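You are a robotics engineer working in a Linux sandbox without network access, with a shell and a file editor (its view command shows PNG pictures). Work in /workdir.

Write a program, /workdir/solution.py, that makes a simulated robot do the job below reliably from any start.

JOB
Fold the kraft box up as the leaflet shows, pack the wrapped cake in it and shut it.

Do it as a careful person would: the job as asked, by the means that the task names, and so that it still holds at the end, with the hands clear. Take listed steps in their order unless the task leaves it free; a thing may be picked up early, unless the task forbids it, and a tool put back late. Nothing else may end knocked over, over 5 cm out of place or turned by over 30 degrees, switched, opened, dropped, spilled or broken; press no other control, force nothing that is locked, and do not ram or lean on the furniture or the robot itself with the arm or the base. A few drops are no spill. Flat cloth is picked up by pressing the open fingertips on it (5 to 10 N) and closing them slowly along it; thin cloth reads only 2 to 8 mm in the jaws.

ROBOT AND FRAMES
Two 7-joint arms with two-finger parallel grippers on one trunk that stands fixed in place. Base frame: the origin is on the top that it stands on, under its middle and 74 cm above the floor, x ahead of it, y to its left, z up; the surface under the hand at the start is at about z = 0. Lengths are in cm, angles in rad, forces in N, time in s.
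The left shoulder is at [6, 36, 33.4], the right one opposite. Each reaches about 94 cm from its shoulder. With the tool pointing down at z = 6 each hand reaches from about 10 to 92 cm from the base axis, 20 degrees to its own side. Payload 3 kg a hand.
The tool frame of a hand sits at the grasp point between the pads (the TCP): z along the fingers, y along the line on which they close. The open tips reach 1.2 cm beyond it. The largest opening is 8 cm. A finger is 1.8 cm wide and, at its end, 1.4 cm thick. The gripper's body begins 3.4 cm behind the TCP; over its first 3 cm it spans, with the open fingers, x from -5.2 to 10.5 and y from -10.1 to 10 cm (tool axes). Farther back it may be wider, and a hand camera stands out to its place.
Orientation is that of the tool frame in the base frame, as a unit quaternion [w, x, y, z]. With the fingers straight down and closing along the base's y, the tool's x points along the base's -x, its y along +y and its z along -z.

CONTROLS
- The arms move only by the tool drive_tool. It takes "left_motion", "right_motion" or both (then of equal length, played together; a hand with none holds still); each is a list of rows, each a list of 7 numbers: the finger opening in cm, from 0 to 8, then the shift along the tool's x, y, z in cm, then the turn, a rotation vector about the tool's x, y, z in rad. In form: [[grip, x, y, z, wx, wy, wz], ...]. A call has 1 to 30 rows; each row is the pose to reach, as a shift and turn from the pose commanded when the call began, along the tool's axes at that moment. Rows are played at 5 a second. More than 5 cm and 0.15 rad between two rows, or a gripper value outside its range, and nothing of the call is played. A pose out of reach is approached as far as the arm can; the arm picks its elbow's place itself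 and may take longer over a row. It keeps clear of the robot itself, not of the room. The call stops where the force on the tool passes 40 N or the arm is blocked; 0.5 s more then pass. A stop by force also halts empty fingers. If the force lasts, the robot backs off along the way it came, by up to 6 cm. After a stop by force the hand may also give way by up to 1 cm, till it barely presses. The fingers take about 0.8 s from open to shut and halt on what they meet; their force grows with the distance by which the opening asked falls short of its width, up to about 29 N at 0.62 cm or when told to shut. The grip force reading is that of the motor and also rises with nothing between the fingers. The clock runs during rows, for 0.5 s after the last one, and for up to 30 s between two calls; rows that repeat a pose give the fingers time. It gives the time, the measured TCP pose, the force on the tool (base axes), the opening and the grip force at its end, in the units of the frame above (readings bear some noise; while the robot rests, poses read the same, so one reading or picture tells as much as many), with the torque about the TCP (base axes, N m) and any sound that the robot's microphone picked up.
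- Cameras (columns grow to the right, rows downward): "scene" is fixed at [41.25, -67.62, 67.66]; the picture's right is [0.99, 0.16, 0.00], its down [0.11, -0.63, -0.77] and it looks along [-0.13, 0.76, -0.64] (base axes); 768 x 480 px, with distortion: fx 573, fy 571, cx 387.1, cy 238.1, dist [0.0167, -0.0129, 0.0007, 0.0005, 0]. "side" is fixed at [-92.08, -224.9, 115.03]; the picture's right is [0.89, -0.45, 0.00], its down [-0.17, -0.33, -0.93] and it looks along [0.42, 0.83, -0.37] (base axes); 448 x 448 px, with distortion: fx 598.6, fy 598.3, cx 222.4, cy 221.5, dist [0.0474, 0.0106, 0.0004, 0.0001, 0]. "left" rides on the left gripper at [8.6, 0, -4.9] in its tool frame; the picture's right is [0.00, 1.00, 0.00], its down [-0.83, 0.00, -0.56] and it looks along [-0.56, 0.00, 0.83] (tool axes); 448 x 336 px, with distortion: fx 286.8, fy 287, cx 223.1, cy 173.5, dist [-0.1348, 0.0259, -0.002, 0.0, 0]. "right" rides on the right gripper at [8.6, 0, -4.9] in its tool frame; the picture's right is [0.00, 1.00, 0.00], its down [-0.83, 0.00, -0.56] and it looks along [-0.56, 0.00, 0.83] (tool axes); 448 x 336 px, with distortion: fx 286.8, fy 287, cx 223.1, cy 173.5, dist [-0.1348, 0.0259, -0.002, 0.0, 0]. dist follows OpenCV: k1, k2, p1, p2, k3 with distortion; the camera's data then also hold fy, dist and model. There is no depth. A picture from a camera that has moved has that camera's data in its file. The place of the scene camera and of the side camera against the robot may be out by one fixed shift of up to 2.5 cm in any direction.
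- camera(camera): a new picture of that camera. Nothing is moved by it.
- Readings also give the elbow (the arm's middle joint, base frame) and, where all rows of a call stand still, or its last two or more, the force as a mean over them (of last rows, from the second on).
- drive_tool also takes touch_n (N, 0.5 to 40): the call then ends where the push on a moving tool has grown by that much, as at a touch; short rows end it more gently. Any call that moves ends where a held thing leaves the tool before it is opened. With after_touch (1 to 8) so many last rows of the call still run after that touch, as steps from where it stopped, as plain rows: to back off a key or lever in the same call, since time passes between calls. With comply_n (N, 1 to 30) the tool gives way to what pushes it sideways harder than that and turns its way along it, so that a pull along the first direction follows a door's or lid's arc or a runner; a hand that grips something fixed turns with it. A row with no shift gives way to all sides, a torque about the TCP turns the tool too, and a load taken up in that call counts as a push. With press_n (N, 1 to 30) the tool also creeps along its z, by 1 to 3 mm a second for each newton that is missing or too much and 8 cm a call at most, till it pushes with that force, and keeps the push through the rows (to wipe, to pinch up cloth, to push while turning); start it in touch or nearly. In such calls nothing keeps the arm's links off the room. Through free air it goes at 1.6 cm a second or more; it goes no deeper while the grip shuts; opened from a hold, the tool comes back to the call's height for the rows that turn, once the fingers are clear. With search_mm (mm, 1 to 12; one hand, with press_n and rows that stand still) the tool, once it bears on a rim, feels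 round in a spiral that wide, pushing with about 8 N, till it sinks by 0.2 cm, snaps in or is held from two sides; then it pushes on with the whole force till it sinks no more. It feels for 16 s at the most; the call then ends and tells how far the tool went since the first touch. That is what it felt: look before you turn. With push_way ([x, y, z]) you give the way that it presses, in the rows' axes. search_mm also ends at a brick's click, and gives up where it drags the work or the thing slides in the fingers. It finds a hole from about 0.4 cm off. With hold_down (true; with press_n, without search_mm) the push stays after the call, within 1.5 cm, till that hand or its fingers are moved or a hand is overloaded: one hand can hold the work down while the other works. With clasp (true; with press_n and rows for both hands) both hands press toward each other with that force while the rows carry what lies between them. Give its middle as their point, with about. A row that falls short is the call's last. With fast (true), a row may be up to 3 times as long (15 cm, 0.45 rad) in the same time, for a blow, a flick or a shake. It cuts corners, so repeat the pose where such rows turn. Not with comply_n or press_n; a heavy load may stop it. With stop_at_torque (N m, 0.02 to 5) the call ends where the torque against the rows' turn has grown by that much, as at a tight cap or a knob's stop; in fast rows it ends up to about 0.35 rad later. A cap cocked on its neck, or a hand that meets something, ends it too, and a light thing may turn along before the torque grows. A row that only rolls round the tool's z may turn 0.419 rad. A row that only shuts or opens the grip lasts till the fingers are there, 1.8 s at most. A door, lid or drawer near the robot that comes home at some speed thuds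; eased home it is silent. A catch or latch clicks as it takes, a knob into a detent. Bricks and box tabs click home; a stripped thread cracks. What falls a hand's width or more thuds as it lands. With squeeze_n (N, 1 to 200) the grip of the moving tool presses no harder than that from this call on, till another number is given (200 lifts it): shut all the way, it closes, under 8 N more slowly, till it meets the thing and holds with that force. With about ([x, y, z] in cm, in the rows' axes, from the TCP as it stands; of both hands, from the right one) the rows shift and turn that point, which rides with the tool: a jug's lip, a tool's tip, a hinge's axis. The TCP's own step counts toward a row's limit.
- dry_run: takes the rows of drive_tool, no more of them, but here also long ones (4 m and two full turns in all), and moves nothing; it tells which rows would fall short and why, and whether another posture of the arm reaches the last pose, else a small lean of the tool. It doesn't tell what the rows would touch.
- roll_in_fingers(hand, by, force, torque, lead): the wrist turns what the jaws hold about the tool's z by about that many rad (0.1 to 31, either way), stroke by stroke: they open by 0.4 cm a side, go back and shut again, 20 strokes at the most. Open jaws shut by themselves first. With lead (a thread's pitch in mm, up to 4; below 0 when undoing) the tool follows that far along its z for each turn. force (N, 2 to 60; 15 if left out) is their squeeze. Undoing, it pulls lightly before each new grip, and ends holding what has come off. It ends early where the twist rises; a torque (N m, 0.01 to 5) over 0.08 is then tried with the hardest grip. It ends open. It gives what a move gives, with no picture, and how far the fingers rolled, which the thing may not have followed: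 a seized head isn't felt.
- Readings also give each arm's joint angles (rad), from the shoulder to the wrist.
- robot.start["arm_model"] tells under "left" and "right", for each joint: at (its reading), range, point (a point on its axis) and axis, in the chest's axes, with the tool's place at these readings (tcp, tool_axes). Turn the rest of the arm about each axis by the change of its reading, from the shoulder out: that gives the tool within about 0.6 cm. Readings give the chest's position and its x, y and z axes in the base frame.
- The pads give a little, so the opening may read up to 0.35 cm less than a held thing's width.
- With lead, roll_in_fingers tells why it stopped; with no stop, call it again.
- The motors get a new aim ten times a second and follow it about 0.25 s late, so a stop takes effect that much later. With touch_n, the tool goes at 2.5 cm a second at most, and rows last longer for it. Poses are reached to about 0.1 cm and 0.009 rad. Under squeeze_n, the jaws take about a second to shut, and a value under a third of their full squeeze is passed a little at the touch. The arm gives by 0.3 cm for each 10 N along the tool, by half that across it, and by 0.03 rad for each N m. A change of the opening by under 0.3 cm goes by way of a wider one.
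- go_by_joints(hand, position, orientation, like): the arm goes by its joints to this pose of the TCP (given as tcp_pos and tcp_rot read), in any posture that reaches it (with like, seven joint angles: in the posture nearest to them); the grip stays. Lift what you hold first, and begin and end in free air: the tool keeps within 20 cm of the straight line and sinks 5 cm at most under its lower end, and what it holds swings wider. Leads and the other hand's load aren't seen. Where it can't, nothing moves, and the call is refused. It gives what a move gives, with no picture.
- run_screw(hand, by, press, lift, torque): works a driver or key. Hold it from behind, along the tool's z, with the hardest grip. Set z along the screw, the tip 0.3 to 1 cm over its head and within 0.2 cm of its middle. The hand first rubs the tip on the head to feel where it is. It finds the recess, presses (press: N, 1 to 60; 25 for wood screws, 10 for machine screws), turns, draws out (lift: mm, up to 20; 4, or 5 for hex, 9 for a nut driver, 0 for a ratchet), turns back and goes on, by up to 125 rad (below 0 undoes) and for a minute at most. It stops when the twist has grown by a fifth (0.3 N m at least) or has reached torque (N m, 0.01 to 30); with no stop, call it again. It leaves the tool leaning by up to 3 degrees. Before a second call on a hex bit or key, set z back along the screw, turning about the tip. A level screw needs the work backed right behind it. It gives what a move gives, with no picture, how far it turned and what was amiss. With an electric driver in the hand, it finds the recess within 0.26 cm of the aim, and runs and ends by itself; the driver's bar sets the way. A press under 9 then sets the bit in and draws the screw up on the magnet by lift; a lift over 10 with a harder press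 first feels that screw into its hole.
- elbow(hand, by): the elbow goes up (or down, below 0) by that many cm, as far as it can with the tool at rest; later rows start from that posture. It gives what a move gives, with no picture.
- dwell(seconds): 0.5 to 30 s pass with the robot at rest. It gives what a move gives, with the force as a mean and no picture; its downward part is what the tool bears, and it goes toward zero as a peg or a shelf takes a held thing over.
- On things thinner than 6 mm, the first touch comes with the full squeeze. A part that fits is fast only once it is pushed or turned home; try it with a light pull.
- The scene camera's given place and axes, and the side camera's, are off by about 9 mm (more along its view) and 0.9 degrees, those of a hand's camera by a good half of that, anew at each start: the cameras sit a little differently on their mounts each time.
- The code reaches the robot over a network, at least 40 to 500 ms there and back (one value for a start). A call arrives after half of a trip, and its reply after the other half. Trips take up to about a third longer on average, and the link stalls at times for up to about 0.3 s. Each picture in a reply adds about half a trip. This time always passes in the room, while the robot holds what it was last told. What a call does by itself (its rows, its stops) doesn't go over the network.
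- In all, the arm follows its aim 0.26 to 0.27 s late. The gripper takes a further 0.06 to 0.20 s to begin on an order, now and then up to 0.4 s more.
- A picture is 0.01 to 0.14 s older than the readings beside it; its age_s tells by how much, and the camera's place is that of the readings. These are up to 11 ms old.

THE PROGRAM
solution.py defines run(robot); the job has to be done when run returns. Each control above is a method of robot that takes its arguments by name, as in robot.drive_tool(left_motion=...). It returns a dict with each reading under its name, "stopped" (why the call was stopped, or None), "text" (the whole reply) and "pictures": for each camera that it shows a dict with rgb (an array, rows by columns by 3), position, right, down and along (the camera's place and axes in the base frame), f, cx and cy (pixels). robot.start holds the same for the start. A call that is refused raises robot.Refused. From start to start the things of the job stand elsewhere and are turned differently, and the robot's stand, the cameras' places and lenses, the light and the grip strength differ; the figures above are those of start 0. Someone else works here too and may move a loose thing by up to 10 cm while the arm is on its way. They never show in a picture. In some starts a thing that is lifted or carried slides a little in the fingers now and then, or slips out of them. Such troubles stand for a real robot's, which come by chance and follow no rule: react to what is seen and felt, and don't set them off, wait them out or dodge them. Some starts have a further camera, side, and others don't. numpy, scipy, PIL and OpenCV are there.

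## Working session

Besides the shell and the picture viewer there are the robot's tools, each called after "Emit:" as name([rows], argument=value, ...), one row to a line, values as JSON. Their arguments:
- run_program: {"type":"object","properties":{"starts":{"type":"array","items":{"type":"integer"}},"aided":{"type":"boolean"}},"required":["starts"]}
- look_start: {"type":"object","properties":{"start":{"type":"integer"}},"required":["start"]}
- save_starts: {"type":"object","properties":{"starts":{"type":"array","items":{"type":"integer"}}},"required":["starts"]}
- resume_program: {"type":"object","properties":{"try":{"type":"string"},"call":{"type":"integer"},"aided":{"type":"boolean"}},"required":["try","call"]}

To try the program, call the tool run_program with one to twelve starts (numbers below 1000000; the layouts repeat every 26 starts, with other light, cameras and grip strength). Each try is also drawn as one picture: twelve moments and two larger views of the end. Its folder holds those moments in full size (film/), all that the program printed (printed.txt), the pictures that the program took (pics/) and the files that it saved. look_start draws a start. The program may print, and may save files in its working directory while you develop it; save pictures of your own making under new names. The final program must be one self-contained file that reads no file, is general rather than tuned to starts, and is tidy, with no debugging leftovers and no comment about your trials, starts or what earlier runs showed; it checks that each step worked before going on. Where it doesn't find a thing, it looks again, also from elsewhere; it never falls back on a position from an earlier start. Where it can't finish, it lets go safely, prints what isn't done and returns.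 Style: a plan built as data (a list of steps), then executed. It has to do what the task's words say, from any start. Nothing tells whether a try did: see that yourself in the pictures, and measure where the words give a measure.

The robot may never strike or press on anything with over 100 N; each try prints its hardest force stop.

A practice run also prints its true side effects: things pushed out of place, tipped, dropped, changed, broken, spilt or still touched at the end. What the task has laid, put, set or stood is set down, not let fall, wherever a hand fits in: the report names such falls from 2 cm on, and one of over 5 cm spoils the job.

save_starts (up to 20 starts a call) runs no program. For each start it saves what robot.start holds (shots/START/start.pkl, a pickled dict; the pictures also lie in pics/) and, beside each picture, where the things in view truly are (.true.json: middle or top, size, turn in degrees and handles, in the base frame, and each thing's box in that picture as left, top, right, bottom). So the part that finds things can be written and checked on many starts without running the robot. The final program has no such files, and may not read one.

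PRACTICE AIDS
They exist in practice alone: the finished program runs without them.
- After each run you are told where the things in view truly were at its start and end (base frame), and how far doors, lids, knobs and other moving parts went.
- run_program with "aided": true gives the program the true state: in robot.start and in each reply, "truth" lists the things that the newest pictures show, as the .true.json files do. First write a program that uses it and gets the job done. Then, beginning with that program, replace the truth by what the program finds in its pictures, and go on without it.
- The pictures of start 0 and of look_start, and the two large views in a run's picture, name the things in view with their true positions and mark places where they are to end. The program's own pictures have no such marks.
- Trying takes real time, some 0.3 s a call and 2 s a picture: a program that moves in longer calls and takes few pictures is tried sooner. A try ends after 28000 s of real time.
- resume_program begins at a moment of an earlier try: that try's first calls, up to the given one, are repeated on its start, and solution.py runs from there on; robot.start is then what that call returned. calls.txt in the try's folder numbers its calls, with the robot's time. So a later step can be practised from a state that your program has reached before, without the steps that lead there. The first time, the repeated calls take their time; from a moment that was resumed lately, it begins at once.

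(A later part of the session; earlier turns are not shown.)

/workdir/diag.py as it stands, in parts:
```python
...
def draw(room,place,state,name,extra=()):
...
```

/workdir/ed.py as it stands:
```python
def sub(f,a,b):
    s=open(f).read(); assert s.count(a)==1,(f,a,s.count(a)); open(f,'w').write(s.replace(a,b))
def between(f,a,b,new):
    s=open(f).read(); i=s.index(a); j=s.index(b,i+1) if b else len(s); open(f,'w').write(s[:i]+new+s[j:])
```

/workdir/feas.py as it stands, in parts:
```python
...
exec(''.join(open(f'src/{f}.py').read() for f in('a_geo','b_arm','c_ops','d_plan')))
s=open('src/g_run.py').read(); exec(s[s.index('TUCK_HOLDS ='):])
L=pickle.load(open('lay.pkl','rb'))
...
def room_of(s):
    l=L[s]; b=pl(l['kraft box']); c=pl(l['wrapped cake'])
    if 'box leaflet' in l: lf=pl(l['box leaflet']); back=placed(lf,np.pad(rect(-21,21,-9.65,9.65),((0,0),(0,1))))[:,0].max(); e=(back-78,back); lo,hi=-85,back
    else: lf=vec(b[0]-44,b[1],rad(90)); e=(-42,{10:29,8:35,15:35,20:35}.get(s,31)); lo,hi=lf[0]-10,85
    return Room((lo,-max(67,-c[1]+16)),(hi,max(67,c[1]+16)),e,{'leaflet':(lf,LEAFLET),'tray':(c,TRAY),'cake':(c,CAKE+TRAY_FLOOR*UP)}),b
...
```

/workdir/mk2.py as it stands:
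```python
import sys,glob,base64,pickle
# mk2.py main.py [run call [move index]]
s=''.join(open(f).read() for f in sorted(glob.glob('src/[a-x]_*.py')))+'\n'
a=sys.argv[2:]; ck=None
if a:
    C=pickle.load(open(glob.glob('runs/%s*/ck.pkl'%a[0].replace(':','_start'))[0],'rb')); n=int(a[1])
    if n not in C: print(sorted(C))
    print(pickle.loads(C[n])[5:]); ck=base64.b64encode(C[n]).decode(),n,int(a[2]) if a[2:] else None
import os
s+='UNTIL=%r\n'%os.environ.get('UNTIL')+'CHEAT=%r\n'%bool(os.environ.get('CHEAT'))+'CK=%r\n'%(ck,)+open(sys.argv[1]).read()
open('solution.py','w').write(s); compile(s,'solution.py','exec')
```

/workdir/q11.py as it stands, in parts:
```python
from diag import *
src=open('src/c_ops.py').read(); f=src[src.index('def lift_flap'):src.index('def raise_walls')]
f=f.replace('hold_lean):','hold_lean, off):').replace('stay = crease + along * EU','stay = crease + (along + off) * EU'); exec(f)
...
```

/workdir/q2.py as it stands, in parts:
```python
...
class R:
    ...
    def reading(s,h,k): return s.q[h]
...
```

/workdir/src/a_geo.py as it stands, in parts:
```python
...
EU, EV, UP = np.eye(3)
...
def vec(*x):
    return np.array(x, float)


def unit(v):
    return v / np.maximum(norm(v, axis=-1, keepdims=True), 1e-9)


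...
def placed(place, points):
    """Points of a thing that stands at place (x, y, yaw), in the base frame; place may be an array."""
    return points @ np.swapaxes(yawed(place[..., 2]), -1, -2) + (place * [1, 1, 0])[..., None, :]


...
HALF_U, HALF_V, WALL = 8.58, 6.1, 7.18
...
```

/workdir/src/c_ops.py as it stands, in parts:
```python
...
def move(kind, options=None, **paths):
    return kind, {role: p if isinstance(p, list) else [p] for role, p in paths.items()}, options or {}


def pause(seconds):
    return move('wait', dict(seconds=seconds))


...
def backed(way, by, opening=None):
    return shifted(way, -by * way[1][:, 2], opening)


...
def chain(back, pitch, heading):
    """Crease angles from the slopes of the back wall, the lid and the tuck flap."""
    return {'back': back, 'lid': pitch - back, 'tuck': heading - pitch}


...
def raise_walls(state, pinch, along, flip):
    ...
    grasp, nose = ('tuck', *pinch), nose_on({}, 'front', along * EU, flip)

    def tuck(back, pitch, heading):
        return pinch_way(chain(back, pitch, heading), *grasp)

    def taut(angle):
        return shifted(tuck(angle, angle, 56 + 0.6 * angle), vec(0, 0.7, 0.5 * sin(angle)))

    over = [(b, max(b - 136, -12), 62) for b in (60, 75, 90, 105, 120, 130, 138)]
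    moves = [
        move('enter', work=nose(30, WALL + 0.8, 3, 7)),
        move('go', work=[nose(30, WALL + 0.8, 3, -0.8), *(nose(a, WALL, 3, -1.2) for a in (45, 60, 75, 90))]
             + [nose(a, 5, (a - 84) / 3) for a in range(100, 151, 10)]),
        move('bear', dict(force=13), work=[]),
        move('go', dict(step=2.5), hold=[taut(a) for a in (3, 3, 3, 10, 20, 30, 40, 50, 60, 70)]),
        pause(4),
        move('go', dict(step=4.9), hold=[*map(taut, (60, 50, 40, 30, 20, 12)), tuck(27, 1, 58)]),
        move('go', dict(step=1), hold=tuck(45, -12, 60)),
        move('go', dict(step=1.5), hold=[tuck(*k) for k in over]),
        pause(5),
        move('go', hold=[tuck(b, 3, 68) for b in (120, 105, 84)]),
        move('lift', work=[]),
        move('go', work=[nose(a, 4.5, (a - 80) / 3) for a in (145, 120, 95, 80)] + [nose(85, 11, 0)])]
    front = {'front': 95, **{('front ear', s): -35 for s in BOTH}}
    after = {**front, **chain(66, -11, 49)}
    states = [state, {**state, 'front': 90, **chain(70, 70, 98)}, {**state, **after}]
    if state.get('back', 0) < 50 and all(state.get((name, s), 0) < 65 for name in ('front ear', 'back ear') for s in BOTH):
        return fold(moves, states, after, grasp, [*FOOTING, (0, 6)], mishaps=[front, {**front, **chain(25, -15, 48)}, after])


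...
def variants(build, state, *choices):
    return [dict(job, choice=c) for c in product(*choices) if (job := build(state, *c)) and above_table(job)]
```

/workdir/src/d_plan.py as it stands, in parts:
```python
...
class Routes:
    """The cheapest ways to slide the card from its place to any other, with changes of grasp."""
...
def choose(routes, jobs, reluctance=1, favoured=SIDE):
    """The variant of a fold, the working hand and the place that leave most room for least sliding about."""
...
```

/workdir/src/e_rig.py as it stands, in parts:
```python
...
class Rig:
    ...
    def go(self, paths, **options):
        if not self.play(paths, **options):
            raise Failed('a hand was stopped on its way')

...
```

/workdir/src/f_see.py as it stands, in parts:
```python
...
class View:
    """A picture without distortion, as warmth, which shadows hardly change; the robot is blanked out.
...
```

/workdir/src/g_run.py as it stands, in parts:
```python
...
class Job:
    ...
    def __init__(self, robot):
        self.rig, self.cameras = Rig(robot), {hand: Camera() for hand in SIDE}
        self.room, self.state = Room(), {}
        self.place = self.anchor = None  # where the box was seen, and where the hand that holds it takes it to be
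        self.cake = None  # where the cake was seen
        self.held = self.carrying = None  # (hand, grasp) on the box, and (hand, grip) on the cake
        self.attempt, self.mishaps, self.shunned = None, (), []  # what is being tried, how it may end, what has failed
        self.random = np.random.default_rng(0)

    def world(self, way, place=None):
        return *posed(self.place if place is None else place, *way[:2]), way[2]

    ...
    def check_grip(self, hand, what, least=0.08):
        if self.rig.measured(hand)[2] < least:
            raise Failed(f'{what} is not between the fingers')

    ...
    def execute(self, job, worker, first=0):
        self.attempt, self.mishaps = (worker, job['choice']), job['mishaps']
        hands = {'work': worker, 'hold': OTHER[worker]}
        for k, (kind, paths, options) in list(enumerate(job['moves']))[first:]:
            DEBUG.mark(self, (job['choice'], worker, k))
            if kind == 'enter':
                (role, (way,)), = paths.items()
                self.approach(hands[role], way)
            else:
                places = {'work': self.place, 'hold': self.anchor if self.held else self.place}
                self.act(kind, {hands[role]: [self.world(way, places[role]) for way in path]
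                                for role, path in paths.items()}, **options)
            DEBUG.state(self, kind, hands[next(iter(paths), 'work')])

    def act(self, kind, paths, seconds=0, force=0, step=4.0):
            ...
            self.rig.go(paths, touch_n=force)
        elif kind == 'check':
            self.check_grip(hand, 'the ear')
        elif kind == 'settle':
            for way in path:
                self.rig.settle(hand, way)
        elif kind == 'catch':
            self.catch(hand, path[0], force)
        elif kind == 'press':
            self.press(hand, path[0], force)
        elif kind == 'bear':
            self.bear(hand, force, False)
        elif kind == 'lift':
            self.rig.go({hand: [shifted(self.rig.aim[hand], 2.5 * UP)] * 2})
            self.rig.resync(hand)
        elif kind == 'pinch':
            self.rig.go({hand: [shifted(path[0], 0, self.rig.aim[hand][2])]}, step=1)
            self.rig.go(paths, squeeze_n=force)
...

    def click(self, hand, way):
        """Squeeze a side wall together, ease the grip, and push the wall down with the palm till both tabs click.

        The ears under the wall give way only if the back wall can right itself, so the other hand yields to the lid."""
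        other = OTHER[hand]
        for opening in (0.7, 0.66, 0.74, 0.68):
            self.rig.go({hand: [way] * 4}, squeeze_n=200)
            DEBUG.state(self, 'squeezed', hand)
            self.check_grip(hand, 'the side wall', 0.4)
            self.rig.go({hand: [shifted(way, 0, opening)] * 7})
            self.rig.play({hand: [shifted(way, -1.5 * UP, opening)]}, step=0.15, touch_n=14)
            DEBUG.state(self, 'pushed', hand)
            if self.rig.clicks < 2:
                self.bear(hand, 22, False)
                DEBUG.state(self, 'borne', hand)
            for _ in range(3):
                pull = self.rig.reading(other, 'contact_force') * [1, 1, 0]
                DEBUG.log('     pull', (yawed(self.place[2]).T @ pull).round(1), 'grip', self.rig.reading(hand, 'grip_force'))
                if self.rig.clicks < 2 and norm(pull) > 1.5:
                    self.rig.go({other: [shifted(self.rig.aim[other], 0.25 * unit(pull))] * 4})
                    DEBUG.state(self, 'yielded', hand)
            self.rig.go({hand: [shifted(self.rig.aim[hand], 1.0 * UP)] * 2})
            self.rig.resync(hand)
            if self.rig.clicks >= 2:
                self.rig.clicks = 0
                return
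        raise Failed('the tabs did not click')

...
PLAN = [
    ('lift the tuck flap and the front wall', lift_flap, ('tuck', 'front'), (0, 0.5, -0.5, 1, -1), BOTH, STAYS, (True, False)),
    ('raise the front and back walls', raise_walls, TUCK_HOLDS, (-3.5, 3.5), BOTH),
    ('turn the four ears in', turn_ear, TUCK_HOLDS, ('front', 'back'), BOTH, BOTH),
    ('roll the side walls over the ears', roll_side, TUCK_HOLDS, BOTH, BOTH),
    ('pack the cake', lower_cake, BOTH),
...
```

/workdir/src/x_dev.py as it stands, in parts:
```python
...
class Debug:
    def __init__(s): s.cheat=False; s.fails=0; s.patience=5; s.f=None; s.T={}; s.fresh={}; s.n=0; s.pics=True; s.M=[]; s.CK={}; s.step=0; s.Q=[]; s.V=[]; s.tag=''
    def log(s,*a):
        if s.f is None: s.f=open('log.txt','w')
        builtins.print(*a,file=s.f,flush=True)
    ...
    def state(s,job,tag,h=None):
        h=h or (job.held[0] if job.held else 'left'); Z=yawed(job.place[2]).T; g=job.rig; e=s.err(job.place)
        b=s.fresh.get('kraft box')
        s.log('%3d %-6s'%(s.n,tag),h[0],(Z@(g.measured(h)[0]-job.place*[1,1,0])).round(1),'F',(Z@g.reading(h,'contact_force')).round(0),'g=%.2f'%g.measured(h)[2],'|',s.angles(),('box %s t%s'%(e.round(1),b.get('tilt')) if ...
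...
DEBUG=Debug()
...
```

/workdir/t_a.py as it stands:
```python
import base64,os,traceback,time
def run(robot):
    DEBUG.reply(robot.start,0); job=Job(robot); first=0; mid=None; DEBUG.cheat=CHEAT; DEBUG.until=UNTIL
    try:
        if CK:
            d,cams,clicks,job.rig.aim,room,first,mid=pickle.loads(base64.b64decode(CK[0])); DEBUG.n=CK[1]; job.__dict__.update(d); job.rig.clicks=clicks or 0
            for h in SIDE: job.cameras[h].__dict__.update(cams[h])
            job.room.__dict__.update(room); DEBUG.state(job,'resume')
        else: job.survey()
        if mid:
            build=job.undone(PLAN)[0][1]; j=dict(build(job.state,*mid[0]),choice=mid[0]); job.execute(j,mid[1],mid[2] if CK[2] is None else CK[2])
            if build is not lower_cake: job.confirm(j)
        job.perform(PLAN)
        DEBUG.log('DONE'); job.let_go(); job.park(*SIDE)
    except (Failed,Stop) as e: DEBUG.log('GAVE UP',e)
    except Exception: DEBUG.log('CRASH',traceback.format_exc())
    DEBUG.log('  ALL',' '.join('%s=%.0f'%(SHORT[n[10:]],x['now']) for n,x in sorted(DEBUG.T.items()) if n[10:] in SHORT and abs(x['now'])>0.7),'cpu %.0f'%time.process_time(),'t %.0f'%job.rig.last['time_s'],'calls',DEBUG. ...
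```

```bash
cd /workdir && cat > /tmp/e4.py <<'E'
from ed import *
f='src/c_ops.py'
sub(f,"""    over = [(b, max(b - 136, -12), 62) for b in (60, 75, 90, 105, 120, 130, 138)]
""","""    top = 84 if state.get('front', 0) > 68 else 70  # a lid that has been bent the wrong way needs a sharper crease beside it
    over = [(b, max(b - 136, -12), 62) for b in (60, 75, 90, 105, 120, 130, 138)]
""")
sub(f,"""        move('go', dict(step=2.5), hold=[taut(a) for a in (3, 3, 3, 10, 20, 30, 40, 50, 60, 70)]),
        pause(4),
        move('go', dict(step=4.9), hold=[*map(taut, (60, 50, 40, 30, 20, 12)), tuck(27, 1, 58)]),
""","""        move('draw', hold=[taut(a) for a in (3, 3, 3, 10, 20, 30, 40)]),
        move('draw', hold=[taut(a) for a in np.linspace(50, top, 4)]),
        pause(3.5),
        move('go', dict(step=4.9), hold=[*map(taut, range(top - 10, 19, -10)), taut(12), tuck(27, 1, 58)]),
""")
sub(f,"**chain(70, 70, 98)}","**chain(top, top, 98)}")
f='src/g_run.py'
sub(f,"""        self.attempt, self.mishaps = (worker, job['choice']), job['mishaps']
""","""        self.attempt, self.mishaps, self.slip = (worker, job['choice']), job['mishaps'], 0
""")
sub(f,"""                self.act(kind, {hands[role]: [self.world(way, places[role]) for way in path]
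                                for role, path in paths.items()}, **options)
""","""                self.act(kind, {hands[role]: [backed(self.world(way, places[role]), self.slip * (role == 'hold')) for way in path]
                                for role, path in paths.items()}, **options)
""")
sub(f,"""        elif kind == 'press':
""","""        elif kind == 'draw':
            self.draw(hand, path)
        elif kind == 'press':
""")
sub(f,"""    def click(self, hand, way):
""","""    def draw(self, hand, path):
        \"\"\"Lift the lid by its flap; if the card goes slack, the flap has slid in the fingers, so draw them further back.\"\"\"
        self.rig.go({hand: path + path[-1:] * 3}, step=2.5)
        out = unit(path[-1][0] - placed(self.place, HALF_V * EV[None])[0])
        DEBUG.log('     tension %.1f' % -(self.rig.reading(hand, 'contact_force') @ out))
        while self.rig.reading(hand, 'contact_force') @ out > 0.2 and self.slip < 2:
            self.check_grip(hand, 'the flap')
            self.rig.go({hand: [backed(self.rig.aim[hand], 0.5)] * 3})
            self.slip += 0.5
            DEBUG.log('     slack, now %.1f' % -(self.rig.reading(hand, 'contact_force') @ out))

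    def click(self, hand, way):
""")
sub(f,"""        self.attempt, self.mishaps, self.shunned = None""","""        self.slip = 0  # how far the held flap has slid out of the fingers
        self.attempt, self.mishaps, self.shunned = None""")
E
PYTHONPATH=. python3 /tmp/e4.py; ls shots | tr '\n' ' '; ls shots/24/pics 2>/dev/null; cat > q44.py <<'E'
from diag import *
room,place=room_of(24); print(room.edges,room.things,room.low,room.high)
r=Routes(room,place,{},None); reach=r.places[np.isfinite(r.cost).any(0)]; print(reach[:,:2].round(0).tolist())
room.tray=room.things['tray'][0]; room.leaflet=room.things['leaflet'][0]; room.edges=[int(e) for e in room.edges]
cv2.imwrite('/tmp/a.png',draw(room,place,{},'x')[50:600,100:800])
for s in (0,3,5,6,22):
  room,place=room_of(s); state={'front':80,'tuck':60}
  r=Routes(room,vec(25,0,place[2]),state,None)
  try: job,w,legs,spare=choose(r,variants(raise_walls,state,*PLAN[1][2:])); print(s,spare,job['choice'])
  except Failed: print(s,'none')
E
python3 q44.py
```

```text
0 1 10 11 113 12 13 14 15 16 17 18 19 2 20 21 22 23 24 25 3 35 4 5 6 61 7 8 87 9 000_left.json
000_left.png
000_left.true.json
000_right.json
000_right.png
000_right.true.json
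000_scene.json
000_scene.png
000_scene.true.json
000_side.json
000_side.png
000_side.true.json
(np.float64(-20.308620966366064), np.float64(57.691379033633936)) {'leaflet': (array([46.6       , 12.3       , -1.50098316]), array([42. , 19.3, 26.5])), 'tray': (array([  1.3       , -17.2       ,   0.20943951]), array([13. , 19. ,  1.2])), 'cake': (array([  1.3       , -17.2       ,   0.20943951]), array([ 5.6, 12.5,  5. ]))} [-85. -67.] [57.69137903 67.        ]
[[-4.0, 14.0], [-4.0, 16.0], [-4.0, 18.0], [-4.0, 20.0], [-4.0, 22.0], [-4.0, 24.0], [-4.0, 26.0], [-2.0, 12.0], [-2.0, 14.0], [-2.0, 16.0], [-2.0, 18.0], [-2.0, 20.0], [-2.0, 22.0], [-2.0, 24.0], [-2.0, 26.0], [-2.0, 28.0], [-2.0, 30.0], [0.0, 16.0], [0.0, 18.0], [0.0, 20.0], [0.0, 22.0], [0.0, 24.0], [0.0, 26.0], [0.0, 28.0], [0.0, 30.0], [2.0, 16.0], [2.0, 18.0], [2.0, 20.0], [2.0, 22.0], [2.0, 24.0], [2.0, 26.0], [2.0, 28.0], [2.0, 30.0], [4.0, 16.0], [4.0, 18.0], [4.0, 20.0], [4.0, 22.0], [4.0, 24.0], [4.0, 26.0], [4.0, 28.0], [4.0, 30.0], [6.0, 16.0], [6.0, 18.0], [6.0, 20.0], [6.0, 22.0], [6.0, 24.0], [6.0, 26.0], [6.0, 28.0]]
0 2.045664833642022 ((1, 25, -1), -3.5, 1)
3 2.033726306060025 ((1, 25, -1), 3.5, 1)
5 1.4174337867471833 ((1, 25, -1), 3.5, 1)
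6 1.3965607712590327 ((1, 25, -1), 3.5, 1)
22 1.3965607712590327 ((-1, 25, -1), -3.5, 1)
```

View /tmp/a.png

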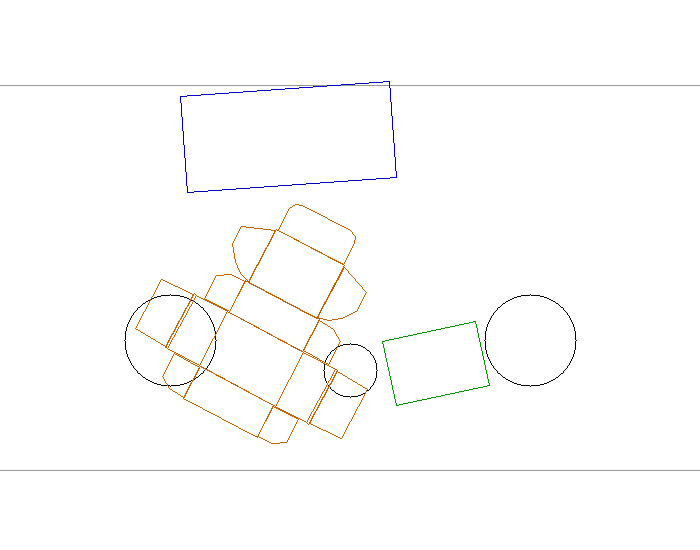

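```bash
cd /workdir && sed -i 's/s.patience=5/s.patience=7/' src/x_dev.py && python3 mk2.py t_a.py
cat c_d.txt | tail -14 | cut -c1-160
```

```text
lift_flap  left  [ 27.  21. 101.] spare 2.7 ('front', -0.5, 1, (30, 40, -1, 0), True) [('l-', 7)] 
lift_flap  left  [ 23.  19. -19.] spare 2.0 ('tuck', 1, 1, (0, 25, 1, 0), False) [('rf', 24)] 
raise_walls right [ 25.  19. -29.] spare 2.3 ((1, 25, -1), 3.5, 1) [('lt', 4)] 
turn_ear   right [ 25.  19. -59.] spare 2.8 ((1, 25, -1), 'front', 1, 1) [('lt', 7)] 
turn_ear   right [ 23.   5. -59.] spare 2.5 ((1, 25, -1), 'back', -1, -1) [('lt', 11)] 
turn_ear   right [ 27.   7. -69.] spare 2.1 ((1, 25, -1), 'front', -1, -1) [('lt', 5)] 
turn_ear   right [ 27.   7. -69.] spare 2.1 ((-1, 25, 1), 'back', 1, 1) [('lt', 1), ('lt', 1)] 
roll_side  right [ 25.   5. -49.] spare 2.5 ((0, 0, -1), 1, 1) [('lt', 3), ('lt', 4)] 
roll_side  left  [  25.    5. -129.] spare 2.1 ((0, 0, 1), -1, -1) [('lt', 3), ('rt', 15)] 
lower_cake right [  25.    5. -129.] spare 3.1 (1,) [('rt', 1)] 
fold_wing  left  [  25.    5. -119.] spare 1.6 ((1, 25, 1), -1, -1) [('rf', 3), ('rt', 1)] 
fold_wing  right [ 25.   5. -49.] spare 1.6 ((-1, 25, 1), 1, -1) [('rt', 1), ('rf', 15), ('lt', 1)] 
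shut_lid   left  [ 25.   3. -49.] spare 3.0 (-1,) [('lt', 1), ('rf', 3)] 
takes 11 cpu 85
```

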